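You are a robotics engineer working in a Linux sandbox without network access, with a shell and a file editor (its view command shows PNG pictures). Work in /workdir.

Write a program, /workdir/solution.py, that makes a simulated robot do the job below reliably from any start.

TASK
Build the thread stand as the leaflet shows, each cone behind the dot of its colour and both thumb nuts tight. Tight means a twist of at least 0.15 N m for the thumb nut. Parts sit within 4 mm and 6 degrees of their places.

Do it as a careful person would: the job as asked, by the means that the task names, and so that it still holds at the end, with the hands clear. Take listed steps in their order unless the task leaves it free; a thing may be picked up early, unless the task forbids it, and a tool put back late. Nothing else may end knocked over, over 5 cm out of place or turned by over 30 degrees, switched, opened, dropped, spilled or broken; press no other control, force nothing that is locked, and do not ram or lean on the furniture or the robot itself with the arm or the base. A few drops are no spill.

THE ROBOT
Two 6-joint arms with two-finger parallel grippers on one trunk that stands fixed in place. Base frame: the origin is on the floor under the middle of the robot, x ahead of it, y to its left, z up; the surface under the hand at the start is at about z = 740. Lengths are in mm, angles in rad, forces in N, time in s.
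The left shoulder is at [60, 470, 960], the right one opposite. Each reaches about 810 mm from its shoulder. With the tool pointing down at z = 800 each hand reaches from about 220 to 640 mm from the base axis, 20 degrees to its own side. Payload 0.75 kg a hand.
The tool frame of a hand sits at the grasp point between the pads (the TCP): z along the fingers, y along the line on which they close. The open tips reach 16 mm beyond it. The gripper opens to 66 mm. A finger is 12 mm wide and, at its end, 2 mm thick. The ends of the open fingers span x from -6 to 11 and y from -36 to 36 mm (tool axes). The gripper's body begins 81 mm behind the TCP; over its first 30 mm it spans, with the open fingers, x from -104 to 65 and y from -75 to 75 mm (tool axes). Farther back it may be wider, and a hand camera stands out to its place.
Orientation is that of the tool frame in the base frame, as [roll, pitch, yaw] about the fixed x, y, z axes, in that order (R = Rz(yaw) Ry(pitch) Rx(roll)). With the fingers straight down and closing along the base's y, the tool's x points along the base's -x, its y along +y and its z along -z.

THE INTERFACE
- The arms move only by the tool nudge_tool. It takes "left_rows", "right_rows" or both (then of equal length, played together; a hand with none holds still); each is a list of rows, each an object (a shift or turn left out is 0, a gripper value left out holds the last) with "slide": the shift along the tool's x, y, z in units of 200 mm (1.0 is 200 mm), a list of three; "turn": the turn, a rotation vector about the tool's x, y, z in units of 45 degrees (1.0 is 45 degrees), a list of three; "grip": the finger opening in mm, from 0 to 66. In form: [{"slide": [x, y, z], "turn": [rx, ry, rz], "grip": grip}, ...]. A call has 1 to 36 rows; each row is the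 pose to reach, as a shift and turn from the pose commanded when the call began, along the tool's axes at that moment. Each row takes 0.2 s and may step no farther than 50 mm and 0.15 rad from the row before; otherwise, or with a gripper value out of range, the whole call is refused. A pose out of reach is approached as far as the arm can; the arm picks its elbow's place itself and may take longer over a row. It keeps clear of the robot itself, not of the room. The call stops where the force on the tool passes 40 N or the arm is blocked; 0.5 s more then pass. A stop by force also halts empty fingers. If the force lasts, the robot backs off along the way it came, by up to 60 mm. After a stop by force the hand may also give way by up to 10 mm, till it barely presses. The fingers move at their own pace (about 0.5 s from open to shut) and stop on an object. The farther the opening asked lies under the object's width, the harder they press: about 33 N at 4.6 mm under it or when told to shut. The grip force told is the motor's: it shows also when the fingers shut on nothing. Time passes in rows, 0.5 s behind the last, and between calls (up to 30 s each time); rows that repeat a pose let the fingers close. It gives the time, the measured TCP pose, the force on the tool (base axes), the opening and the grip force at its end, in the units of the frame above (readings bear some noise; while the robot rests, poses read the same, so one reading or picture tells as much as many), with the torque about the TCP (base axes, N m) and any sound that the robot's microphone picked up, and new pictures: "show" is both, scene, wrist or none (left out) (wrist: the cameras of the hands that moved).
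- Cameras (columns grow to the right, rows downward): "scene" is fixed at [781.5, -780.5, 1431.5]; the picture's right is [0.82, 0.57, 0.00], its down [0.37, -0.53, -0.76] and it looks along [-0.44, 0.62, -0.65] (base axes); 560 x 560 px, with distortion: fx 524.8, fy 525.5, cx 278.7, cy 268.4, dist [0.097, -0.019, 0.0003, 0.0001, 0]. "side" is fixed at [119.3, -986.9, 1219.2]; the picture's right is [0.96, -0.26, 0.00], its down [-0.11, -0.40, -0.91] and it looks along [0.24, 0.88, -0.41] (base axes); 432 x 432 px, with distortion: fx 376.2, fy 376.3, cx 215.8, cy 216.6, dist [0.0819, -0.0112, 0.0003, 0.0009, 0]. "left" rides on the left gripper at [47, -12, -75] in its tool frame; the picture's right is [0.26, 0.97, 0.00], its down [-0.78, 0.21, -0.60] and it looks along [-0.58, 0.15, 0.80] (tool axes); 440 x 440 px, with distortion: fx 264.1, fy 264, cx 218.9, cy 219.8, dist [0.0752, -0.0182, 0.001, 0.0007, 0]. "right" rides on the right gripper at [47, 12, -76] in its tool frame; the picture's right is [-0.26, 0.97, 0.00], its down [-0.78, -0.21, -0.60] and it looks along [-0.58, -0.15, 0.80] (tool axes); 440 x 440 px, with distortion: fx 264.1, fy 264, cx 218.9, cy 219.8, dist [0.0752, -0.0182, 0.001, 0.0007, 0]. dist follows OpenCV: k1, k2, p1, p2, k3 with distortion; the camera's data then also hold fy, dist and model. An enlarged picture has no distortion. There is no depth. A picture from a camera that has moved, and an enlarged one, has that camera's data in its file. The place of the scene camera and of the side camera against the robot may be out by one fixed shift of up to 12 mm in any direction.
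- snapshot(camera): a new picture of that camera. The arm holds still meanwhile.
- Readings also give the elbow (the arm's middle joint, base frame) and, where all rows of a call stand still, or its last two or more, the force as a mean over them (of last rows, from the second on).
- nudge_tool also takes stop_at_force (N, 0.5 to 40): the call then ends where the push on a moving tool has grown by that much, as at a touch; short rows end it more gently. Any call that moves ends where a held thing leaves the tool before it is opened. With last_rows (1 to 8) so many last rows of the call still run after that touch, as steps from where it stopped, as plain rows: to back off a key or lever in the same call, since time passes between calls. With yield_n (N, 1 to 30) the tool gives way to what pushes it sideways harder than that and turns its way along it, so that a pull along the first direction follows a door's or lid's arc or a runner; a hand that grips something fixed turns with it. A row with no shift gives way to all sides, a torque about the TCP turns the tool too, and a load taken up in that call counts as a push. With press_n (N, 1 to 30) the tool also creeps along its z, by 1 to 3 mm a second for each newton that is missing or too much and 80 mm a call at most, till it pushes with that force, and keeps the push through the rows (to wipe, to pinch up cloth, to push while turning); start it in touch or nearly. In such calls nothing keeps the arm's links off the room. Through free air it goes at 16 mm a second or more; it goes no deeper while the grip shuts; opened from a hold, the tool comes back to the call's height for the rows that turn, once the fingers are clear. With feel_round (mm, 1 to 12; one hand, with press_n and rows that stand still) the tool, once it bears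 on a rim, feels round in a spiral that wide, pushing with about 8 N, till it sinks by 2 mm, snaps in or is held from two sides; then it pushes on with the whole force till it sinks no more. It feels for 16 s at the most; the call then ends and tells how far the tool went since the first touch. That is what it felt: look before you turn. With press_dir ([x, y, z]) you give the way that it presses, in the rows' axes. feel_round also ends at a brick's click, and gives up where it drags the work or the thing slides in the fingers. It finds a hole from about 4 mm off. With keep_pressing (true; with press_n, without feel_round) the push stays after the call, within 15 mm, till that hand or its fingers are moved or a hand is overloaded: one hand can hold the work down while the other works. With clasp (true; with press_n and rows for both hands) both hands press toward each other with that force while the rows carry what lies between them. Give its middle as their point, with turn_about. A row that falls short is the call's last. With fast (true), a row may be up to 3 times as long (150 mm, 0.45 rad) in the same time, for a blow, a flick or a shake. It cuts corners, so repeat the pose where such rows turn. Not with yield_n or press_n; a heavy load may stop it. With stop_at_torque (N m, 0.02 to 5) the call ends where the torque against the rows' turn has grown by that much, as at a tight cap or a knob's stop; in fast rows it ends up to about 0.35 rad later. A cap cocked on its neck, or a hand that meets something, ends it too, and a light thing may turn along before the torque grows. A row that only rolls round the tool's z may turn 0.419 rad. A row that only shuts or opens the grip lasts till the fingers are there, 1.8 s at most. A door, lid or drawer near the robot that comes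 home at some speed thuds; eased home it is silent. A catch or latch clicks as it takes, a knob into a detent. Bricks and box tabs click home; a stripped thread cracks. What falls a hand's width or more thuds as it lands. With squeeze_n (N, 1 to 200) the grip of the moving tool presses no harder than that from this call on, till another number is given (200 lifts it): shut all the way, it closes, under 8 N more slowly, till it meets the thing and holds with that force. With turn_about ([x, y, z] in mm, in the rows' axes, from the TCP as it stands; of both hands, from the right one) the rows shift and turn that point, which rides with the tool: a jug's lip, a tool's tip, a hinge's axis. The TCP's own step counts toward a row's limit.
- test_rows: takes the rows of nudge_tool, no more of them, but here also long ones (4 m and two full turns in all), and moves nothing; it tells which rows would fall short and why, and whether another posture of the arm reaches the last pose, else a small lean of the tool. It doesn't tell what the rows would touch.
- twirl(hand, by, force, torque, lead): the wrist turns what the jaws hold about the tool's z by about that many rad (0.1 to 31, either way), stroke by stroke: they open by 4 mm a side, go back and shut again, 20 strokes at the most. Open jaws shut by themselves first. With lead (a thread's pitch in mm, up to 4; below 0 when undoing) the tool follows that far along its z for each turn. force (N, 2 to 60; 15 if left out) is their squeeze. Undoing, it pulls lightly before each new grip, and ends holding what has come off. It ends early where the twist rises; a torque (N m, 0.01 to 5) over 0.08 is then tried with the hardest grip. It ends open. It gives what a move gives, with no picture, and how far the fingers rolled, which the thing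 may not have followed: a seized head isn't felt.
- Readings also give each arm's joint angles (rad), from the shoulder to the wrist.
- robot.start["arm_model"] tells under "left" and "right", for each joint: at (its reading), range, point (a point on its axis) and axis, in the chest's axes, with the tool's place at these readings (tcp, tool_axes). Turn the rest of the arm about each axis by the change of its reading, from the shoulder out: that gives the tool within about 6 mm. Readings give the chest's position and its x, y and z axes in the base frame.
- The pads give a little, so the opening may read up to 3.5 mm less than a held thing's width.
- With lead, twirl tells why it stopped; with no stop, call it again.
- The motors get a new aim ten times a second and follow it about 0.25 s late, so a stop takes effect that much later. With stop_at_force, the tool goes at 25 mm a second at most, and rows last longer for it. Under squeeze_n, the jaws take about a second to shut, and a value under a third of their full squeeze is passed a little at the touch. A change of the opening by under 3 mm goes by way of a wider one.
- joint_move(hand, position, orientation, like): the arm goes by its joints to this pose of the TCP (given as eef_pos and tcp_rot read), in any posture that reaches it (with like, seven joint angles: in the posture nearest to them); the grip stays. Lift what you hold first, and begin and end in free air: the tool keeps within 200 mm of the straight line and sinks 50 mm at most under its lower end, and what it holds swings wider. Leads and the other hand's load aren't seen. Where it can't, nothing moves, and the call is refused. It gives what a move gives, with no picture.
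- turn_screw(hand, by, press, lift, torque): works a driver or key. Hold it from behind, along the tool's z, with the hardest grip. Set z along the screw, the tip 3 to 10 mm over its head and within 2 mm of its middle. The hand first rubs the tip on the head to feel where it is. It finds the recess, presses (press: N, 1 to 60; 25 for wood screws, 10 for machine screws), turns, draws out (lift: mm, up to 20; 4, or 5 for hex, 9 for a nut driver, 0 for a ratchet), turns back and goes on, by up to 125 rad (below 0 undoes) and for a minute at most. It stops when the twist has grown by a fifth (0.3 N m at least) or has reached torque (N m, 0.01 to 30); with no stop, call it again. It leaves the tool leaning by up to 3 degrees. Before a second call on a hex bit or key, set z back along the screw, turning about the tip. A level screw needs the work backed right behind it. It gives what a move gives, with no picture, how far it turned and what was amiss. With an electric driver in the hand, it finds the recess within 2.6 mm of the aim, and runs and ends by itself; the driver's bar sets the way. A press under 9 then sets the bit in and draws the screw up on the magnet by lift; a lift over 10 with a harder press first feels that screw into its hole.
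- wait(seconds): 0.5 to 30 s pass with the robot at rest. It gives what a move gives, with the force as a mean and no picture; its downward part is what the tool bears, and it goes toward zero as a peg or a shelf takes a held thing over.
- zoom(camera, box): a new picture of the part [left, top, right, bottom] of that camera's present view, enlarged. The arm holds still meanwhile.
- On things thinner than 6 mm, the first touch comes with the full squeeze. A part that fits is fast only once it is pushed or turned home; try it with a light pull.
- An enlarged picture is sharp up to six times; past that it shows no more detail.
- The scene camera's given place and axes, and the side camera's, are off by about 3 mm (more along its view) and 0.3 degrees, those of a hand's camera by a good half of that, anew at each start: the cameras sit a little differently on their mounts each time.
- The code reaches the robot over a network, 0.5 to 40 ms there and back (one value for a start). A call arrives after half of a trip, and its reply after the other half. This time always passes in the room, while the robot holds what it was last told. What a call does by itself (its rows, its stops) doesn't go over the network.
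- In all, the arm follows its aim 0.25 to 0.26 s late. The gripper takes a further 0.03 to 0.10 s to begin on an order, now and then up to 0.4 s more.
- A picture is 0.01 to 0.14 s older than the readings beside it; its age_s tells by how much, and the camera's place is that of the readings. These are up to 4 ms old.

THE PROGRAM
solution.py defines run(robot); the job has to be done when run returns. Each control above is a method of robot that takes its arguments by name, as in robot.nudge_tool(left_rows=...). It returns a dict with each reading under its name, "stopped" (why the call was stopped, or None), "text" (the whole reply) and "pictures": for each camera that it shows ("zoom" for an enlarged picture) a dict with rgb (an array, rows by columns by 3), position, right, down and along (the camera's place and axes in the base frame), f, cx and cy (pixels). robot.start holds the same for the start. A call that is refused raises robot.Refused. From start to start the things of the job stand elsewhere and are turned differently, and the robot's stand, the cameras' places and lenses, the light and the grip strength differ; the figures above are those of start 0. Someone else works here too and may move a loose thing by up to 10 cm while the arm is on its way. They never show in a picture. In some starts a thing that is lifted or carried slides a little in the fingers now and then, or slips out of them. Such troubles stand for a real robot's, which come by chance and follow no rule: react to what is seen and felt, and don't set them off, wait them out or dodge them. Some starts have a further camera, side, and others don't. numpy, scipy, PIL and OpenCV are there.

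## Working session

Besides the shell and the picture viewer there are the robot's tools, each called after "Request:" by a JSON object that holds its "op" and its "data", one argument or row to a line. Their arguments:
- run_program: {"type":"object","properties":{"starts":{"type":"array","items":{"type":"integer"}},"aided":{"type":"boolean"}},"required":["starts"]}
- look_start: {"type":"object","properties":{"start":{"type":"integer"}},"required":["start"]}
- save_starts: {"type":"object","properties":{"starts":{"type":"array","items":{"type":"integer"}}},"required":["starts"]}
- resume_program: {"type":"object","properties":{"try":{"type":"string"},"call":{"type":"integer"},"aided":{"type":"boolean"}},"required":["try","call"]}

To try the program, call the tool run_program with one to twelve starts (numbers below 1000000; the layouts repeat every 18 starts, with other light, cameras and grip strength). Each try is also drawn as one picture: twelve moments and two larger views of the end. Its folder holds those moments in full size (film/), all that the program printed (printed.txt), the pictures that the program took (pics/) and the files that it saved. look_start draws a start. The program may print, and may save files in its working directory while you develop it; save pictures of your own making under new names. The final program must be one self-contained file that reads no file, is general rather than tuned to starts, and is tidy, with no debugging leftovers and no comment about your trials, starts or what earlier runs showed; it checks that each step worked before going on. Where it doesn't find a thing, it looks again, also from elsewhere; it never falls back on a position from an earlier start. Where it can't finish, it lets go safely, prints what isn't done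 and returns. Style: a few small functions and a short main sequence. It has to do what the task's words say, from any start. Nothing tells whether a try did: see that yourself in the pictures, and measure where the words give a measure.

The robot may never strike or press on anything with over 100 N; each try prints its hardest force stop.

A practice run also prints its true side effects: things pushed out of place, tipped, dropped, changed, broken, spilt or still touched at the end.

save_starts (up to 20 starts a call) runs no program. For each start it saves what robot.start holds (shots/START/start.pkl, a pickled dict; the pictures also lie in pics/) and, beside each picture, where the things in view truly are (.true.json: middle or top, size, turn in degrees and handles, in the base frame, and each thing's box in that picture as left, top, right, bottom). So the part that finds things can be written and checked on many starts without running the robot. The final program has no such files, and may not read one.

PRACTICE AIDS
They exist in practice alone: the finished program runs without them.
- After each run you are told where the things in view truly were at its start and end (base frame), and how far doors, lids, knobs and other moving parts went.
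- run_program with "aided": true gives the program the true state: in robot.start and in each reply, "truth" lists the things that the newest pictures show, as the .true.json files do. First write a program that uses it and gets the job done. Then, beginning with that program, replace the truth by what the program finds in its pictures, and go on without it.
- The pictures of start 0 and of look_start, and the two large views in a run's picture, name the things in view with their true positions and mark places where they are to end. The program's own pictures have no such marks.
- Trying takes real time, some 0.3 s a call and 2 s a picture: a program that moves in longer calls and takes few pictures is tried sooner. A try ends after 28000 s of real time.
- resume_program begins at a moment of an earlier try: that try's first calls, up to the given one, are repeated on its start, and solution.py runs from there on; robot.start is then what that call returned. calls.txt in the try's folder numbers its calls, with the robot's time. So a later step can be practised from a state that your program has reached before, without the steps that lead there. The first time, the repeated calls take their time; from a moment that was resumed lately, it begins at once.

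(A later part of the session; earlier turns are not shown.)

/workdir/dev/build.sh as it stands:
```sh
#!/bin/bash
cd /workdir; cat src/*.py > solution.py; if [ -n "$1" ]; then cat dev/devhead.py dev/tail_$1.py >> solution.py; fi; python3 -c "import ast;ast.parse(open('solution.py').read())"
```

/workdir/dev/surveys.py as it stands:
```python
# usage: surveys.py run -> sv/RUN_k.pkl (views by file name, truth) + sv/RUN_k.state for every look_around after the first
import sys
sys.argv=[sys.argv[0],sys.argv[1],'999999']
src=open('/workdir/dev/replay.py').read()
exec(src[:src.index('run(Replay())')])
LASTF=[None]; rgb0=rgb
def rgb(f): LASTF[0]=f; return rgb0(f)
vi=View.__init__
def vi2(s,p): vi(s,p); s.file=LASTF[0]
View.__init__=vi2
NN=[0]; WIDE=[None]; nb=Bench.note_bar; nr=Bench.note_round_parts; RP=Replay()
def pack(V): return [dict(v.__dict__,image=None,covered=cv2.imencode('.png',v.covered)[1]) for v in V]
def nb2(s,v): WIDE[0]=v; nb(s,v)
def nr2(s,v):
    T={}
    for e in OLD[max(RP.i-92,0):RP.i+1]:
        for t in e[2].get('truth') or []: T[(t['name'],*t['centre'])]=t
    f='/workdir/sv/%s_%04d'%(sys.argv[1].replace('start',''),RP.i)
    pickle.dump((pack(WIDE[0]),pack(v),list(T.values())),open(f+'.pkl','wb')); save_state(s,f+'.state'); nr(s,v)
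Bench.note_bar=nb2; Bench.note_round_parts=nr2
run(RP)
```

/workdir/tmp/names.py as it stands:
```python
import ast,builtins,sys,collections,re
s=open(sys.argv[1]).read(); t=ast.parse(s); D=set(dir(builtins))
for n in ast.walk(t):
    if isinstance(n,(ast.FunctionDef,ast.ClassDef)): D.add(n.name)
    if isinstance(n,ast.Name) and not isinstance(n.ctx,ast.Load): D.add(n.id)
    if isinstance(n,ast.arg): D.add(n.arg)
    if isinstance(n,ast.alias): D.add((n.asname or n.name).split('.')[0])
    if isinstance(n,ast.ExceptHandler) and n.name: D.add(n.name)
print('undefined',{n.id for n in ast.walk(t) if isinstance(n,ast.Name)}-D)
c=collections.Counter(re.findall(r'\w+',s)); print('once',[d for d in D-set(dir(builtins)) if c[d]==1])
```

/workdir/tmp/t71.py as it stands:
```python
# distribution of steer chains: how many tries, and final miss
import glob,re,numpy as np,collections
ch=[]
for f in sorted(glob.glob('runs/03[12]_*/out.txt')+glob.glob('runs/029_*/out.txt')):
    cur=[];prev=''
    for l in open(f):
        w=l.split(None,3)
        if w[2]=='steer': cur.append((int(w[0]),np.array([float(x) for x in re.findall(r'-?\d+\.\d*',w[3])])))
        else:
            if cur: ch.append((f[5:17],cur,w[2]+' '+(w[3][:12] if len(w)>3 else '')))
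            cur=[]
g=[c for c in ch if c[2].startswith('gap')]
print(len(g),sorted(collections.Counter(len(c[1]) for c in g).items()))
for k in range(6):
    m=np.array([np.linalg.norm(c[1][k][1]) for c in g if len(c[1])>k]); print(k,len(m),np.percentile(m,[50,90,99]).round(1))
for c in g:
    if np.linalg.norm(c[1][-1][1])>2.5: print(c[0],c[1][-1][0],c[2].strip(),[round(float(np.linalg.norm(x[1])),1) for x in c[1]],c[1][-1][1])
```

```bash
cd /workdir && dev/build.sh f && python3 tmp/names.py solution.py | tail -3; rm -rf tmp/src033; cp -r src tmp/src033; ls runs | grep -E "^(026|030)" | tr '\n' ' '; setsid nohup bash -c 'for r in 030_start112 030_start114 030_start118 030_start122 030_start117 030_start124; do python3 dev/surveys.py $r; echo done $r $?; done' > tmp/sv.txt 2>&1 < /dev/null &
```

```text
undefined set()
once ['__post_init__', '__getattr__', 'WHICH']
026_start45 026_start47 026_start48 026_start49 026_start51 026_start54 026_start55 026_start59 026_start60 026_start62 026_start64 026_start70 030_start108 030_start109 030_start110 030_start112 030_start114 030_start115 030_start116 030_start117 030_start118 030_start121 030_start122 030_start124 
```

Request:
{"op": "run_program", "data": {
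  "starts": [180,181,182,187,188,189,191,193,195,196,185,197]
}}

```text
start 180: the program ran to its end; ended at 901 s after 821 calls; force stops 0; side effects: none; picture: runs/033_start180/film.png
truly, at the start (base frame, mm): thread stand base middle [381.0, 11.0, 790.0], turned -102.0 degrees; cone dish middle [489.0, -505.0, 749.0], turned 79.0 degrees; cone holder middle [247.0, 303.0, 766.0], turned -91.0 degrees; yellow overlock cone middle [490.0, 394.0, 802.0], turned -112.0 degrees; cone dish middle [252.0, -263.0, 755.0], turned -90.0 degrees; cone holder middle [250.0, 413.0, 766.0], turned -91.0 degrees; green overlock cone middle [487.0, 298.0, 802.0], turned -91.0 degrees; cone dish middle [353.0, -284.0, 755.0], turned 41.0 degrees; cone holder middle [316.0, 272.0, 766.0], turned 66.0 degrees; red overlock cone middle [402.0, 410.0, 802.0], turned -91.0 degrees; cone dish middle [595.0, -387.0, 749.0], turned -104.0 degrees; cone holder middle [321.0, 377.0, 766.0], turned 169.0 degrees; blue overlock cone middle [399.0, 300.0, 802.0], turned -91.0 degrees; thread guide bar middle [215.0, 14.0, 764.0], turned -92.0 degrees; square post middle [478.0, -268.0, 856.0], turned -90.0 degrees; square post middle [478.0, -368.0, 856.0], turned -90.0 degrees
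truly, at the end (base frame, mm): thread stand base middle [381.0, 11.0, 790.0], turned -102.0 degrees; cone dish middle [370.0, -98.0, 765.0], turned 127.0 degrees; cone holder middle [385.0, -27.0, 794.0], turned 115.0 degrees; yellow overlock cone middle [414.0, 115.0, 815.0], turned -141.0 degrees; cone dish middle [400.0, 44.0, 765.0], turned 139.0 degrees; cone holder middle [414.0, 116.0, 794.0], turned -109.0 degrees; green overlock cone middle [399.0, 44.0, 815.0], turned -132.0 degrees; cone dish middle [415.0, 117.0, 765.0], turned 75.0 degrees; cone holder middle [370.0, -98.0, 794.0], turned -127.0 degrees; red overlock cone middle [384.0, -28.0, 815.0], turned -132.0 degrees; cone dish middle [385.0, -27.0, 765.0], turned -61.0 degrees; cone holder middle [400.0, 44.0, 794.0], turned 124.0 degrees; blue overlock cone middle [370.0, -98.0, 815.0], turned 67.0 degrees; thread guide bar middle [392.0, 8.0, 960.0], turned -102.0 degrees; square post middle [425.0, 165.0, 866.0], turned -14.0 degrees; square post middle [359.0, -147.0, 866.0], turned -14.0 degrees
The thread stand is built.

start 181: the program ran to its end; ended at 993 s after 919 calls; force stops 0; side effects: none; picture: runs/033_start181/film.png
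truly, at the start (base frame, mm): thread stand base middle [450.0, 66.0, 790.0], turned -103.0 degrees; cone dish middle [394.0, -446.0, 749.0], turned -61.0 degrees; cone holder middle [308.0, 316.0, 766.0], turned -101.0 degrees; yellow overlock cone middle [532.0, 462.0, 802.0], turned -19.0 degrees; cone dish middle [302.0, -213.0, 755.0], turned -90.0 degrees; cone holder middle [317.0, 424.0, 766.0], turned 102.0 degrees; green overlock cone middle [528.0, 333.0, 802.0], turned -90.0 degrees; cone dish middle [399.0, -323.0, 755.0], turned -90.0 degrees; cone holder middle [647.0, 412.0, 760.0], turned 136.0 degrees; red overlock cone middle [440.0, 443.0, 802.0], turned -90.0 degrees; cone dish middle [737.0, -328.0, 749.0], turned -102.0 degrees; cone holder middle [642.0, 333.0, 760.0], turned -110.0 degrees; blue overlock cone middle [440.0, 333.0, 802.0], turned -90.0 degrees; thread guide bar middle [257.0, 64.0, 764.0], turned -93.0 degrees; square post middle [528.0, -218.0, 856.0], turned -90.0 degrees; square post middle [528.0, -318.0, 856.0], turned -90.0 degrees
truly, at the end (base frame, mm): thread stand base middle [450.0, 66.0, 790.0], turned -103.0 degrees; cone dish middle [437.0, -44.0, 765.0], turned -20.0 degrees; cone holder middle [437.0, -44.0, 794.0], turned 40.0 degrees; yellow overlock cone middle [486.0, 169.0, 815.0], turned -62.0 degrees; cone dish middle [486.0, 170.0, 765.0], turned -48.0 degrees; cone holder middle [469.0, 99.0, 794.0], turned 70.0 degrees; green overlock cone middle [469.0, 98.0, 815.0], turned -115.0 degrees; cone dish middle [469.0, 98.0, 765.0], turned -41.0 degrees; cone holder middle [486.0, 170.0, 794.0], turned 117.0 degrees; red overlock cone middle [455.0, 26.0, 815.0], turned -131.0 degrees; cone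 dish middle [454.0, 28.0, 765.0], turned 115.0 degrees; cone holder middle [453.0, 27.0, 794.0], turned -158.0 degrees; blue overlock cone middle [439.0, -43.0, 815.0], turned -121.0 degrees; thread guide bar middle [462.0, 64.0, 960.0], turned -103.0 degrees; square post middle [497.0, 219.0, 866.0], turned -16.0 degrees; square post middle [426.0, -93.0, 866.0], turned -16.0 degrees
The thread stand is built.

start 182: the program ran to its end; ended at 1004 s after 977 calls; force stops 0; side effects: none; picture: runs/033_start182/film.png
truly, at the start (base frame, mm): thread stand base middle [452.0, 58.0, 790.0], turned -96.0 degrees; cone dish middle [308.0, -458.0, 749.0], turned 45.0 degrees; cone holder middle [288.0, 333.0, 766.0], turned -90.0 degrees; yellow overlock cone middle [528.0, 443.0, 802.0], turned -90.0 degrees; cone dish middle [640.0, -380.0, 749.0], turned -147.0 degrees; cone holder middle [444.0, 548.0, 760.0], turned 133.0 degrees; green overlock cone middle [528.0, 333.0, 802.0], turned -90.0 degrees; cone dish middle [425.0, -317.0, 755.0], turned 111.0 degrees; cone holder middle [638.0, 348.0, 760.0], turned -1.0 degrees; red overlock cone middle [440.0, 443.0, 802.0], turned -90.0 degrees; cone dish middle [323.0, -241.0, 755.0], turned 87.0 degrees; cone holder middle [360.0, 443.0, 766.0], turned -90.0 degrees; blue overlock cone middle [440.0, 333.0, 802.0], turned -90.0 degrees; thread guide bar middle [278.0, 52.0, 764.0], turned -94.0 degrees; square post middle [528.0, -218.0, 856.0], turned -90.0 degrees; square post middle [528.0, -318.0, 856.0], turned -90.0 degrees
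truly, at the end (base frame, mm): thread stand base middle [452.0, 58.0, 790.0], turned -96.0 degrees; cone dish middle [451.0, -53.0, 765.0], turned 100.0 degrees; cone holder middle [451.0, -53.0, 794.0], turned -60.0 degrees; yellow overlock cone middle [475.0, 166.0, 815.0], turned -122.0 degrees; cone dish middle [459.0, 20.0, 765.0], turned -94.0 degrees; cone holder middle [474.0, 166.0, 794.0], turned 91.0 degrees; green overlock cone middle [468.0, 93.0, 815.0], turned -111.0 degrees; cone dish middle [467.0, 93.0, 765.0], turned 151.0 degrees; cone holder middle [459.0, 20.0, 794.0], turned -29.0 degrees; red overlock cone middle [460.0, 19.0, 815.0], turned -142.0 degrees; cone dish middle [475.0, 165.0, 765.0], turned 121.0 degrees; cone holder middle [467.0, 93.0, 794.0], turned -89.0 degrees; blue overlock cone middle [450.0, -52.0, 815.0], turned 21.0 degrees; thread guide bar middle [463.0, 58.0, 961.0], turned -96.0 degrees; square post middle [481.0, 216.0, 866.0], turned -9.0 degrees; square post middle [445.0, -102.0, 867.0], turned -9.0 degrees
The thread stand is built.

start 187: the program ran to its end; ended at 987 s after 926 calls; force stops 0; side effects: none; picture: runs/033_start187/film.png
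truly, at the start (base frame, mm): thread stand base middle [449.0, 119.0, 790.0], turned -91.0 degrees; cone dish middle [302.0, -273.0, 755.0], turned -90.0 degrees; cone holder middle [288.0, 388.0, 766.0], turned -92.0 degrees; yellow overlock cone middle [531.0, 491.0, 802.0], turned -92.0 degrees; cone dish middle [711.0, -213.0, 749.0], turned -8.0 degrees; cone holder middle [291.0, 498.0, 766.0], turned -92.0 degrees; green overlock cone middle [528.0, 381.0, 802.0], turned -92.0 degrees; cone dish middle [346.0, -425.0, 749.0], turned -94.0 degrees; cone holder middle [360.0, 386.0, 766.0], turned -92.0 degrees; red overlock cone middle [443.0, 494.0, 802.0], turned -92.0 degrees; cone dish middle [399.0, -163.0, 755.0], turned -90.0 degrees; cone holder middle [464.0, 578.0, 760.0], turned 43.0 degrees; blue overlock cone middle [440.0, 384.0, 802.0], turned -92.0 degrees; thread guide bar middle [284.0, 98.0, 764.0], turned -89.0 degrees; square post middle [528.0, -168.0, 856.0], turned -90.0 degrees; square post middle [528.0, -268.0, 856.0], turned -90.0 degrees
truly, at the end (base frame, mm): thread stand base middle [428.0, 98.0, 790.0], turned -96.0 degrees; cone dish middle [443.0, 133.0, 765.0], turned -108.0 degrees; cone holder middle [435.0, 61.0, 794.0], turned -118.0 degrees; yellow overlock cone middle [453.0, 205.0, 815.0], turned -127.0 degrees; cone dish middle [435.0, 60.0, 765.0], turned -32.0 degrees; cone holder middle [443.0, 133.0, 794.0], turned -134.0 degrees; green overlock cone middle [444.0, 133.0, 815.0], turned -122.0 degrees; cone dish middle [427.0, -12.0, 765.0], turned 69.0 degrees; cone holder middle [427.0, -12.0, 794.0], turned -136.0 degrees; red overlock cone middle [435.0, 62.0, 815.0], turned -142.0 degrees; cone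 dish middle [451.0, 205.0, 765.0], turned -86.0 degrees; cone holder middle [451.0, 205.0, 794.0], turned 78.0 degrees; blue overlock cone middle [428.0, -11.0, 815.0], turned 97.0 degrees; thread guide bar middle [439.0, 98.0, 960.0], turned -96.0 degrees; square post middle [456.0, 256.0, 866.0], turned -8.0 degrees; square post middle [422.0, -63.0, 867.0], turned -9.0 degrees
The thread stand is built.

start 188: the program ran to its end; ended at 1054 s after 1023 calls; force stops 0; side effects: none; picture: runs/033_start188/film.png
truly, at the start (base frame, mm): thread stand base middle [470.0, 2.0, 790.0], turned -95.0 degrees; cone dish middle [352.0, -373.0, 755.0], turned -90.0 degrees; cone holder middle [345.0, 283.0, 766.0], turned -89.0 degrees; yellow overlock cone middle [584.0, 396.0, 802.0], turned -89.0 degrees; cone dish middle [454.0, -254.0, 755.0], turned -62.0 degrees; cone holder middle [695.0, 263.0, 760.0], turned -77.0 degrees; green overlock cone middle [585.0, 286.0, 802.0], turned -89.0 degrees; cone dish middle [783.0, -420.0, 749.0], turned 156.0 degrees; cone holder middle [417.0, 283.0, 766.0], turned -89.0 degrees; red overlock cone middle [479.0, 417.0, 802.0], turned 65.0 degrees; cone dish middle [470.0, -357.0, 755.0], turned 109.0 degrees; cone holder middle [394.0, 424.0, 766.0], turned -46.0 degrees; blue overlock cone middle [497.0, 285.0, 802.0], turned -89.0 degrees; thread guide bar middle [324.0, -1.0, 764.0], turned -84.0 degrees; square post middle [578.0, -268.0, 856.0], turned -90.0 degrees; square post middle [578.0, -368.0, 856.0], turned -90.0 degrees
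truly, at the end (base frame, mm): thread stand base middle [470.0, 2.0, 790.0], turned -95.0 degrees; cone dish middle [478.0, -35.0, 765.0], turned -69.0 degrees; cone holder middle [478.0, -35.0, 794.0], turned 107.0 degrees; yellow overlock cone middle [490.0, 109.0, 815.0], turned -107.0 degrees; cone dish middle [492.0, 110.0, 765.0], turned 85.0 degrees; cone holder middle [485.0, 37.0, 794.0], turned -75.0 degrees; green overlock cone middle [486.0, 37.0, 815.0], turned 47.0 degrees; cone dish middle [470.0, -108.0, 765.0], turned 101.0 degrees; cone holder middle [471.0, -108.0, 794.0], turned -121.0 degrees; red overlock cone middle [478.0, -34.0, 815.0], turned 176.0 degrees; cone dish middle [485.0, 37.0, 765.0], turned -137.0 degrees; cone holder middle [491.0, 109.0, 794.0], turned -103.0 degrees; blue overlock cone middle [470.0, -107.0, 815.0], turned 128.0 degrees; thread guide bar middle [481.0, 0.0, 960.0], turned -96.0 degrees; square post middle [496.0, 160.0, 866.0], turned -8.0 degrees; square post middle [466.0, -159.0, 866.0], turned -98.0 degrees
The thread stand is built.

start 189: the program ran to its end; ended at 929 s after 870 calls; force stops 0; side effects: none; picture: runs/033_start189/film.png
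truly, at the start (base frame, mm): thread stand base middle [375.0, 3.0, 790.0], turned 99.0 degrees; cone dish middle [316.0, -381.0, 755.0], turned -42.0 degrees; cone holder middle [238.0, 283.0, 766.0], turned -90.0 degrees; yellow overlock cone middle [478.0, 393.0, 802.0], turned -90.0 degrees; cone dish middle [252.0, -263.0, 755.0], turned -90.0 degrees; cone holder middle [316.0, 395.0, 766.0], turned -177.0 degrees; green overlock cone middle [478.0, 283.0, 802.0], turned -90.0 degrees; cone dish middle [609.0, -438.0, 749.0], turned 112.0 degrees; cone holder middle [400.0, 486.0, 760.0], turned -112.0 degrees; red overlock cone middle [390.0, 393.0, 802.0], turned -90.0 degrees; cone dish middle [349.0, -263.0, 755.0], turned -90.0 degrees; cone holder middle [576.0, 364.0, 760.0], turned -175.0 degrees; blue overlock cone middle [390.0, 283.0, 802.0], turned -90.0 degrees; thread guide bar middle [229.0, 20.0, 764.0], turned -87.0 degrees; square post middle [478.0, -268.0, 856.0], turned -90.0 degrees; square post middle [478.0, -368.0, 856.0], turned -90.0 degrees
truly, at the end (base frame, mm): thread stand base middle [375.0, 3.0, 790.0], turned 99.0 degrees; cone dish middle [370.0, -35.0, 765.0], turned 23.0 degrees; cone holder middle [383.0, -107.0, 794.0], turned 50.0 degrees; yellow overlock cone middle [383.0, -108.0, 815.0], turned 20.0 degrees; cone dish middle [359.0, 37.0, 765.0], turned 159.0 degrees; cone holder middle [371.0, -35.0, 794.0], turned 137.0 degrees; green overlock cone middle [371.0, -36.0, 815.0], turned -127.0 degrees; cone dish middle [382.0, -107.0, 765.0], turned 169.0 degrees; cone holder middle [346.0, 109.0, 794.0], turned 152.0 degrees; red overlock cone middle [359.0, 36.0, 815.0], turned -125.0 degrees; cone dish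 middle [347.0, 109.0, 765.0], turned 146.0 degrees; cone holder middle [359.0, 37.0, 794.0], turned 152.0 degrees; blue overlock cone middle [346.0, 109.0, 815.0], turned -110.0 degrees; thread guide bar middle [364.0, 1.0, 960.0], turned -80.0 degrees; square post middle [338.0, 159.0, 866.0], turned -83.0 degrees; square post middle [390.0, -156.0, 866.0], turned -83.0 degrees
The thread stand is built.

start 191: the program ran to its end; ended at 972 s after 985 calls; force stops 0; side effects: none; picture: runs/033_start191/film.png
truly, at the start (base frame, mm): thread stand base middle [388.0, 57.0, 790.0], turned -95.0 degrees; cone dish middle [345.0, -314.0, 755.0], turned 33.0 degrees; cone holder middle [245.0, 340.0, 766.0], turned -91.0 degrees; yellow overlock cone middle [486.0, 448.0, 802.0], turned -91.0 degrees; cone dish middle [252.0, -213.0, 755.0], turned -90.0 degrees; cone holder middle [246.0, 450.0, 766.0], turned -91.0 degrees; green overlock cone middle [485.0, 338.0, 802.0], turned -91.0 degrees; cone dish middle [589.0, -248.0, 749.0], turned 113.0 degrees; cone holder middle [317.0, 340.0, 766.0], turned -91.0 degrees; red overlock cone middle [398.0, 449.0, 802.0], turned -91.0 degrees; cone dish middle [349.0, -213.0, 755.0], turned -90.0 degrees; cone holder middle [436.0, 545.0, 760.0], turned -119.0 degrees; blue overlock cone middle [397.0, 339.0, 802.0], turned -91.0 degrees; thread guide bar middle [255.0, 56.0, 764.0], turned -95.0 degrees; square post middle [478.0, -218.0, 856.0], turned -90.0 degrees; square post middle [478.0, -318.0, 856.0], turned -90.0 degrees
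truly, at the end (base frame, mm): thread stand base middle [388.0, 57.0, 790.0], turned -95.0 degrees; cone dish middle [390.0, -53.0, 765.0], turned 58.0 degrees; cone holder middle [397.0, 19.0, 794.0], turned -101.0 degrees; yellow overlock cone middle [408.0, 165.0, 815.0], turned -135.0 degrees; cone dish middle [402.0, 92.0, 765.0], turned -155.0 degrees; cone holder middle [402.0, 92.0, 794.0], turned -138.0 degrees; green overlock cone middle [403.0, 91.0, 815.0], turned -126.0 degrees; cone dish middle [396.0, 19.0, 765.0], turned 155.0 degrees; cone holder middle [390.0, -53.0, 794.0], turned -137.0 degrees; red overlock cone middle [398.0, 18.0, 815.0], turned -142.0 degrees; cone dish middle [408.0, 165.0, 765.0], turned -109.0 degrees; cone holder middle [408.0, 165.0, 794.0], turned 167.0 degrees; blue overlock cone middle [390.0, -54.0, 815.0], turned 23.0 degrees; thread guide bar middle [398.0, 56.0, 960.0], turned -95.0 degrees; square post middle [412.0, 215.0, 866.0], turned -7.0 degrees; square post middle [386.0, -104.0, 866.0], turned -7.0 degrees
The thread stand is built.

start 193: the program ran to its end; ended at 945 s after 892 calls; force stops 0; side effects: none; picture: runs/033_start193/film.png
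truly, at the start (base frame, mm): thread stand base middle [388.0, 68.0, 790.0], turned -91.0 degrees; cone dish middle [331.0, -442.0, 749.0], turned -140.0 degrees; cone holder middle [238.0, 333.0, 766.0], turned -90.0 degrees; yellow overlock cone middle [478.0, 443.0, 802.0], turned -90.0 degrees; cone dish middle [252.0, -213.0, 755.0], turned -90.0 degrees; cone holder middle [308.0, 329.0, 766.0], turned -171.0 degrees; green overlock cone middle [486.0, 350.0, 802.0], turned 1.0 degrees; cone dish middle [317.0, -306.0, 755.0], turned -70.0 degrees; cone holder middle [570.0, 450.0, 760.0], turned 105.0 degrees; red overlock cone middle [387.0, 470.0, 802.0], turned 134.0 degrees; cone dish middle [645.0, -197.0, 749.0], turned 118.0 degrees; cone holder middle [318.0, 592.0, 760.0], turned 6.0 degrees; blue overlock cone middle [390.0, 333.0, 802.0], turned -90.0 degrees; thread guide bar middle [282.0, 53.0, 764.0], turned -90.0 degrees; square post middle [478.0, -218.0, 856.0], turned -90.0 degrees; square post middle [478.0, -318.0, 856.0], turned -90.0 degrees
truly, at the end (base frame, mm): thread stand base middle [388.0, 68.0, 790.0], turned -91.0 degrees; cone dish middle [397.0, -42.0, 765.0], turned -112.0 degrees; cone holder middle [399.0, 31.0, 794.0], turned -53.0 degrees; yellow overlock cone middle [401.0, 178.0, 815.0], turned -131.0 degrees; cone dish middle [401.0, 177.0, 765.0], turned 131.0 degrees; cone holder middle [396.0, -42.0, 794.0], turned 127.0 degrees; green overlock cone middle [399.0, 105.0, 815.0], turned -29.0 degrees; cone dish middle [398.0, 31.0, 765.0], turned -42.0 degrees; cone holder middle [400.0, 104.0, 794.0], turned 66.0 degrees; red overlock cone middle [399.0, 31.0, 815.0], turned 76.0 degrees; cone dish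 middle [400.0, 104.0, 765.0], turned 131.0 degrees; cone holder middle [401.0, 178.0, 794.0], turned -8.0 degrees; blue overlock cone middle [396.0, -42.0, 815.0], turned 104.0 degrees; thread guide bar middle [398.0, 68.0, 960.0], turned -91.0 degrees; square post middle [401.0, 228.0, 866.0], turned -2.0 degrees; square post middle [396.0, -92.0, 866.0], turned -4.0 degrees
The thread stand is built.

start 195: the program ran to its end; ended at 944 s after 887 calls; force stops 0; side effects: none; picture: runs/033_start195/film.png
truly, at the start (base frame, mm): thread stand base middle [408.0, 108.0, 790.0], turned 84.0 degrees; cone dish middle [423.0, -426.0, 749.0], turned 15.0 degrees; cone holder middle [240.0, 379.0, 766.0], turned -90.0 degrees; yellow overlock cone middle [480.0, 487.0, 802.0], turned -90.0 degrees; cone dish middle [308.0, -260.0, 755.0], turned 95.0 degrees; cone holder middle [240.0, 489.0, 766.0], turned -90.0 degrees; green overlock cone middle [478.0, 396.0, 802.0], turned 132.0 degrees; cone dish middle [627.0, -207.0, 749.0], turned -72.0 degrees; cone holder middle [312.0, 378.0, 766.0], turned -90.0 degrees; red overlock cone middle [392.0, 488.0, 802.0], turned -90.0 degrees; cone dish middle [353.0, -142.0, 755.0], turned 21.0 degrees; cone holder middle [312.0, 488.0, 766.0], turned -90.0 degrees; blue overlock cone middle [392.0, 378.0, 802.0], turned -90.0 degrees; thread guide bar middle [235.0, 109.0, 764.0], turned -97.0 degrees; square post middle [478.0, -168.0, 856.0], turned -90.0 degrees; square post middle [478.0, -268.0, 856.0], turned -90.0 degrees
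truly, at the end (base frame, mm): thread stand base middle [408.0, 108.0, 790.0], turned 84.0 degrees; cone dish middle [385.0, 0.0, 765.0], turned 65.0 degrees; cone holder middle [393.0, 73.0, 794.0], turned -117.0 degrees; yellow overlock cone middle [387.0, 0.0, 815.0], turned -142.0 degrees; cone dish middle [401.0, 146.0, 765.0], turned 128.0 degrees; cone holder middle [408.0, 218.0, 794.0], turned -133.0 degrees; green overlock cone middle [392.0, 74.0, 815.0], turned 97.0 degrees; cone dish middle [393.0, 72.0, 765.0], turned -81.0 degrees; cone holder middle [386.0, 0.0, 794.0], turned -117.0 degrees; red overlock cone middle [400.0, 146.0, 815.0], turned -139.0 degrees; cone dish middle [408.0, 218.0, 765.0], turned -105.0 degrees; cone holder middle [401.0, 145.0, 794.0], turned -178.0 degrees; blue overlock cone middle [409.0, 218.0, 815.0], turned -112.0 degrees; thread guide bar middle [397.0, 110.0, 960.0], turned -96.0 degrees; square post middle [413.0, 269.0, 866.0], turned -9.0 degrees; square post middle [380.0, -50.0, 867.0], turned -9.0 degrees
The thread stand is built.

start 196: the program ran to its end; ended at 969 s after 946 calls; force stops 0; side effects: none; picture: runs/033_start196/film.png
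truly, at the start (base frame, mm): thread stand base middle [411.0, 8.0, 790.0], turned -93.0 degrees; cone dish middle [398.0, -529.0, 749.0], turned 167.0 degrees; cone holder middle [318.0, 338.0, 766.0], turned 63.0 degrees; yellow overlock cone middle [478.0, 368.0, 802.0], turned 87.0 degrees; cone dish middle [252.0, -263.0, 755.0], turned -90.0 degrees; cone holder middle [263.0, 528.0, 760.0], turned 103.0 degrees; green overlock cone middle [489.0, 271.0, 802.0], turned -89.0 degrees; cone dish middle [349.0, -373.0, 755.0], turned -90.0 degrees; cone holder middle [389.0, 492.0, 760.0], turned 145.0 degrees; red overlock cone middle [400.0, 380.0, 802.0], turned -89.0 degrees; cone dish middle [349.0, -263.0, 755.0], turned -90.0 degrees; cone holder middle [586.0, 392.0, 760.0], turned -172.0 degrees; blue overlock cone middle [401.0, 270.0, 802.0], turned -89.0 degrees; thread guide bar middle [235.0, 10.0, 764.0], turned -84.0 degrees; square post middle [478.0, -268.0, 856.0], turned -90.0 degrees; square post middle [478.0, -368.0, 856.0], turned -90.0 degrees
truly, at the end (base frame, mm): thread stand base middle [411.0, 8.0, 790.0], turned -93.0 degrees; cone dish middle [416.0, -101.0, 765.0], turned -148.0 degrees; cone holder middle [415.0, -101.0, 794.0], turned -71.0 degrees; yellow overlock cone middle [427.0, 116.0, 815.0], turned 53.0 degrees; cone dish middle [424.0, 44.0, 765.0], turned 135.0 degrees; cone holder middle [427.0, 118.0, 794.0], turned 64.0 degrees; green overlock cone middle [425.0, 43.0, 815.0], turned -107.0 degrees; cone dish middle [420.0, -28.0, 765.0], turned -51.0 degrees; cone holder middle [424.0, 44.0, 794.0], turned 95.0 degrees; red overlock cone middle [419.0, -27.0, 815.0], turned 88.0 degrees; cone dish middle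 [428.0, 117.0, 765.0], turned -45.0 degrees; cone holder middle [419.0, -28.0, 794.0], turned 173.0 degrees; blue overlock cone middle [416.0, -101.0, 815.0], turned 41.0 degrees; thread guide bar middle [422.0, 8.0, 960.0], turned -93.0 degrees; square post middle [430.0, 168.0, 866.0], turned -6.0 degrees; square post middle [413.0, -152.0, 866.0], turned -96.0 degrees
The thread stand is built.

start 185: the program ran to its end; ended at 1028 s after 1013 calls; force stops 0; side effects: none; picture: runs/033_start185/film.png
truly, at the start (base frame, mm): thread stand base middle [462.0, 57.0, 790.0], turned -87.0 degrees; cone dish middle [302.0, -323.0, 755.0], turned -90.0 degrees; cone holder middle [362.0, 543.0, 760.0], turned 80.0 degrees; yellow overlock cone middle [528.0, 443.0, 802.0], turned -90.0 degrees; cone dish middle [369.0, -447.0, 749.0], turned 75.0 degrees; cone holder middle [288.0, 443.0, 766.0], turned -90.0 degrees; green overlock cone middle [528.0, 333.0, 802.0], turned -90.0 degrees; cone dish middle [702.0, -265.0, 749.0], turned 26.0 degrees; cone holder middle [329.0, 336.0, 766.0], turned -84.0 degrees; red overlock cone middle [440.0, 443.0, 802.0], turned -90.0 degrees; cone dish middle [470.0, -337.0, 755.0], turned 2.0 degrees; cone holder middle [360.0, 443.0, 766.0], turned -90.0 degrees; blue overlock cone middle [440.0, 333.0, 802.0], turned -90.0 degrees; thread guide bar middle [278.0, 49.0, 764.0], turned -97.0 degrees; square post middle [528.0, -218.0, 856.0], turned -90.0 degrees; square post middle [528.0, -318.0, 856.0], turned -90.0 degrees
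truly, at the end (base frame, mm): thread stand base middle [453.0, 54.0, 790.0], turned -90.0 degrees; cone dish middle [463.0, 17.0, 765.0], turned 139.0 degrees; cone holder middle [465.0, 163.0, 794.0], turned 38.0 degrees; yellow overlock cone middle [464.0, 162.0, 815.0], turned -141.0 degrees; cone dish middle [464.0, -56.0, 765.0], turned 116.0 degrees; cone holder middle [464.0, 90.0, 794.0], turned -128.0 degrees; green overlock cone middle [463.0, 91.0, 815.0], turned -115.0 degrees; cone dish middle [465.0, 163.0, 765.0], turned 124.0 degrees; cone holder middle [463.0, -55.0, 794.0], turned 95.0 degrees; red overlock cone middle [464.0, 17.0, 815.0], turned -132.0 degrees; cone dish middle [465.0, 90.0, 765.0], turned -107.0 degrees; cone holder middle [464.0, 17.0, 794.0], turned -128.0 degrees; blue overlock cone middle [465.0, -55.0, 815.0], turned 30.0 degrees; thread guide bar middle [465.0, 54.0, 960.0], turned -90.0 degrees; square post middle [465.0, 214.0, 866.0], turned -3.0 degrees; square post middle [463.0, -106.0, 866.0], turned -93.0 degrees
The thread stand is built.

start 197: the program ran to its end; ended at 1012 s after 968 calls; force stops 0; side effects: none; picture: runs/033_start197/film.png
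truly, at the start (base frame, mm): thread stand base middle [447.0, 116.0, 790.0], turned -106.0 degrees; cone dish middle [302.0, -273.0, 755.0], turned -90.0 degrees; cone holder middle [288.0, 383.0, 766.0], turned -90.0 degrees; yellow overlock cone middle [528.0, 493.0, 802.0], turned -90.0 degrees; cone dish middle [302.0, -163.0, 755.0], turned -90.0 degrees; cone holder middle [348.0, 498.0, 766.0], turned 43.0 degrees; green overlock cone middle [528.0, 383.0, 802.0], turned -90.0 degrees; cone dish middle [456.0, -413.0, 749.0], turned 54.0 degrees; cone holder middle [357.0, 405.0, 766.0], turned -28.0 degrees; red overlock cone middle [427.0, 483.0, 802.0], turned -88.0 degrees; cone dish middle [685.0, -267.0, 749.0], turned 94.0 degrees; cone holder middle [446.0, 630.0, 760.0], turned 107.0 degrees; blue overlock cone middle [440.0, 383.0, 802.0], turned -90.0 degrees; thread guide bar middle [274.0, 119.0, 764.0], turned -86.0 degrees; square post middle [528.0, -168.0, 856.0], turned -90.0 degrees; square post middle [528.0, -268.0, 856.0], turned -90.0 degrees
truly, at the end (base frame, mm): thread stand base middle [437.0, 107.0, 790.0], turned -108.0 degrees; cone dish middle [459.0, 137.0, 765.0], turned -152.0 degrees; cone holder middle [414.0, -1.0, 794.0], turned 120.0 degrees; yellow overlock cone middle [483.0, 206.0, 815.0], turned -118.0 degrees; cone dish middle [482.0, 207.0, 765.0], turned -23.0 degrees; cone holder middle [459.0, 138.0, 794.0], turned -26.0 degrees; green overlock cone middle [458.0, 140.0, 815.0], turned -112.0 degrees; cone dish middle [414.0, -1.0, 765.0], turned 98.0 degrees; cone holder middle [435.0, 69.0, 794.0], turned -84.0 degrees; red overlock cone middle [436.0, 70.0, 815.0], turned -137.0 degrees; cone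 dish middle [435.0, 69.0, 765.0], turned 51.0 degrees; cone holder middle [482.0, 207.0, 794.0], turned 48.0 degrees; blue overlock cone middle [415.0, 0.0, 815.0], turned -121.0 degrees; thread guide bar middle [449.0, 104.0, 960.0], turned -108.0 degrees; square post middle [497.0, 255.0, 866.0], turned -21.0 degrees; square post middle [398.0, -49.0, 866.0], turned -21.0 degrees
The thread stand is built.
```

```bash
cd /workdir; grep -E "TROUBLE|FAIL|CRASH|out of reach" runs/033*/out.txt | cut -c1-170; python3 tmp/margins.py 033 | cut -c1-220; sed -i "s#glob.glob('runs/03\[12\]_\*/out.txt')+glob.glob('runs/029_\*/out.txt')#glob.glob('runs/'+__import__('sys').argv[1]+'*/out.txt')#" tmp/t71.py; python3 tmp/t71.py 033; cat tmp/sv.txt | cut -c1-100; ls sv/*.pkl | wc -l
```

```text
runs/033_start182/out.txt:139 104s TROUBLE the bobbin is not where it was @persist>fit_on>fetch>pick>grasp>reach_for>sight_grip
runs/033_start185/out.txt:140 100s TROUBLE the bobbin is not where it was @persist>fit_on>fetch>pick>grasp>reach_for>sight_grip
runs/033_start188/out.txt:525 511s TROUBLE stopped in row 5 (left hand): the held thing left the tool; the commanded pose is now the measured one @persist>fit_on>fetch>pi
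runs/033_start191/out.txt:438 399s TROUBLE stopped in row 5 (left hand): the held thing left the tool; the commanded pose is now the measured one @persist>fit_on>fetch>pi
runs/033_start196/out.txt:223 186s TROUBLE the dish is not where it was @persist>fit_on>fetch>pick>grasp>reach_for>sight_grip
rise 182 1.55
rise 189 -1.77
rise 195 -1.65
rise 195 1.53
rise 197 2.83
rise 197 2.36
bobbin tries [(2, '191')] home (0.55, '191')
dish tries [(2, '185'), (2, '185')] home (0.92, '193')
holder tries [] home (1.68, '193')
cone tries [] home (1.03, '187')
post tries [] home (2.19, '188')
guide tries [] home (2.57, '180')
thumb tries [(6, '189')] home 
bobbin 51 0.88 0.02@185/140 0.04@185/139 0.17@182/138 0.24@182/139
bobbin* 65 0.86 0.58@182/273 0.58@187/174 0.59@181/174 0.61@189/146
dish 187 0.94 0.05@196/223 0.07@196/222 0.63@182/404 0.64@185/418
dish* 256 0.895 0.48@188/222 0.50@189/239 0.51@195/254 0.52@188/173
holder 147 0.89 0.73@185/502 0.74@196/406 0.75@182/453 0.76@181/463
holder* 195 0.85 0.62@195/392 0.64@185/498 0.64@188/366 0.65@180/354
cone 150 0.835 0.64@180/458 0.65@181/567 0.67@182/625 0.67@193/505
cone* 197 0.82 0.66@182/588 0.66@196/560 0.67@185/638 0.67@189/412
rack 72 0.98 0.54@193/586 0.57@180/538 0.59@185/710 0.60@196/653
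post* 120 0.79 0.62@188/747 0.63@196/667 0.67@189/501 0.68@188/688
post 96 0.795 0.64@181/663 0.65@187/669 0.65@188/776 0.66@182/724
socket 24 0.675 0.58@187/629 0.58@193/592 0.60@191/678 0.61@196/629
foot 24 0.91 0.63@185/717 0.82@189/542 0.83@188/738 0.84@182/688
guide 72 0.82 0.70@180/591 0.70@195/641 0.71@185/770 0.73@189/602
guide* 96 0.78 0.60@189/599 0.67@189/585 0.68@197/673 0.69@191/740
thumb 369 0.65 0.54@189/712 0.55@193/799 0.56@181/829 0.56@188/909
thumb* 105 0.76 0.58@189/614 0.60@189/617 0.60@193/671 0.63@181/811
stud 24 0.87 0.79@195/678 0.82@188/828 0.82@189/771 0.84@180/627
room []
proof [('193', 20.8, -0.01, 0.21, 14), ('185', 20.8, 0.01, 0.25, 7), ('180', 29.8, 0.04, 0.28, 4), ('187', 33.0, 0.04, 0.28, 3), ('189', 28.9, 0.03, 0.27, 4), ('193', 21.2, 0.04, 0.28, 3), ('181', 26.7, 0.01, 0.26, 3), (
268 [(1, 175), (2, 58), (3, 27), (4, 3), (6, 1), (7, 2), (8, 1), (9, 1)]
0 268 [1.2 2.3 3.5]
1 93 [1.2 2.7 5. ]
2 35 [1.2 2.  3.9]
3 8 [2.  2.8 3.1]
4 5 [2.3 2.5 2.5]
5 5 [2.4 2.5 2.5]
bash: line 331: setsid: command not found
30
```

```bash
cd /workdir && (for r in 030_start112 030_start114 030_start118 030_start122 030_start117 030_start124; do python3 dev/surveys.py $r; echo done $r $?; done > tmp/sv.txt 2>&1 < /dev/null &) ; sed -n '/seat thumb/,$p' runs/033_start189/out.txt | grep -E "engage|hold|stud|nut z|rise|stroke|direct" | cut -c1-120 | head -40; grep -E "proof" runs/033_start193/out.txt | awk '{printf "%s/%s/%s ", $4,$5,$6}'
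```

```text
603 572s direct 8.66 right -40.00
612 587s hold [-6. 0.4 17.3] [37. -0.5] 23.60
615 589s hold [-6. 0.4 17.3] [37.2 -0.3] 23.60
618 594s hold [-4.6 0.5 16.4] [33. 0.8] 23.60
621 597s measure stud right 0.84 31 [ 1.2 0.2 -0. ] 0.08
624 601s engage [0.9 1.4 1.8] 0.70 -0.30 7.70
633 611s engage [0.1 0.6 1.9] -7.80 -13.70 5.80
642 620s engage [0.8 1.8 1.7] 1.50 1.40 11.60
650 628s engage [1. 1.4 1.5] -3.00 -7.30 5.00
654 632s engage [-1.4 0.2 1.3] -4.50 -8.40 5.60
666 644s engage [0.4 0.4 1.7] 7.60 15.20 4.80
686 669s stroke 0.07 2.78 23.60 29.00 None
692 678s nut z 3.38
694 682s stroke 0.02 2.79 23.80 28.90 None
699 690s nut z 2.92
701 694s stroke 0.06 2.79 23.20 29.30 None
706 702s nut z 1.44
708 707s stroke 0.02 2.79 23.60 28.70 None
713 714s nut z 1.23
715 719s stroke 0.03 2.79 23.80 29.00 None
720 727s nut z -0.27
722 732s stroke 0.08 2.79 23.20 29.30 None
727 739s nut z -1.18
730 744s stroke inf 2.01 23.20 29.70 None
735 751s nut z -1.72
751 767s rise -1.77
753 770s direct 3.29 right 0.00
764 781s hold [ 0.1 0.4 18.2] [-0. -0.5] 23.60
766 783s hold [ 0.8 0.4 17.7] [-2.7 -0.8] 23.60
768 786s hold [ 0.7 0.4 17.8] [-2.7 -0.8] 23.60
771 787s measure stud right 0.82 31 [ 0.2 0.4 -0.2] 0.57
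775 792s engage [ 2.5 2.2 -6.1] 5.40 4.30 14.90
795 815s stroke 0.07 2.78 23.60 29.60 None
800 822s nut z 5.48
802 827s stroke 0.05 2.78 23.20 29.20 None
807 835s nut z 4.41
809 840s stroke 0.03 2.79 23.80 28.80 None
814 848s nut z 3.41
816 853s stroke 0.04 2.78 23.60 28.80 None
821 860s nut z 2.13
-0.01/0.06/-2.74 -0.01/0.16/-2.71 -0.01/0.15/-2.69 -0.01/0.12/-2.67 -0.01/0.18/-2.64 -0.01/0.13/-2.61 -0.01/0.10/-2.59 -0.01/0.12/-2.56 -0.01/0.06/-2.53 -0.01/0.12/-2.51 -0.01/0.12/-2.49 -0.01/0.11/-2.47 -0.01/0.19/-2.45 -0.01/0.21/-2.42 0.04/0.16/-2.67 0.04/0.26/-2.66 0.04/0.28/-2.63 
```

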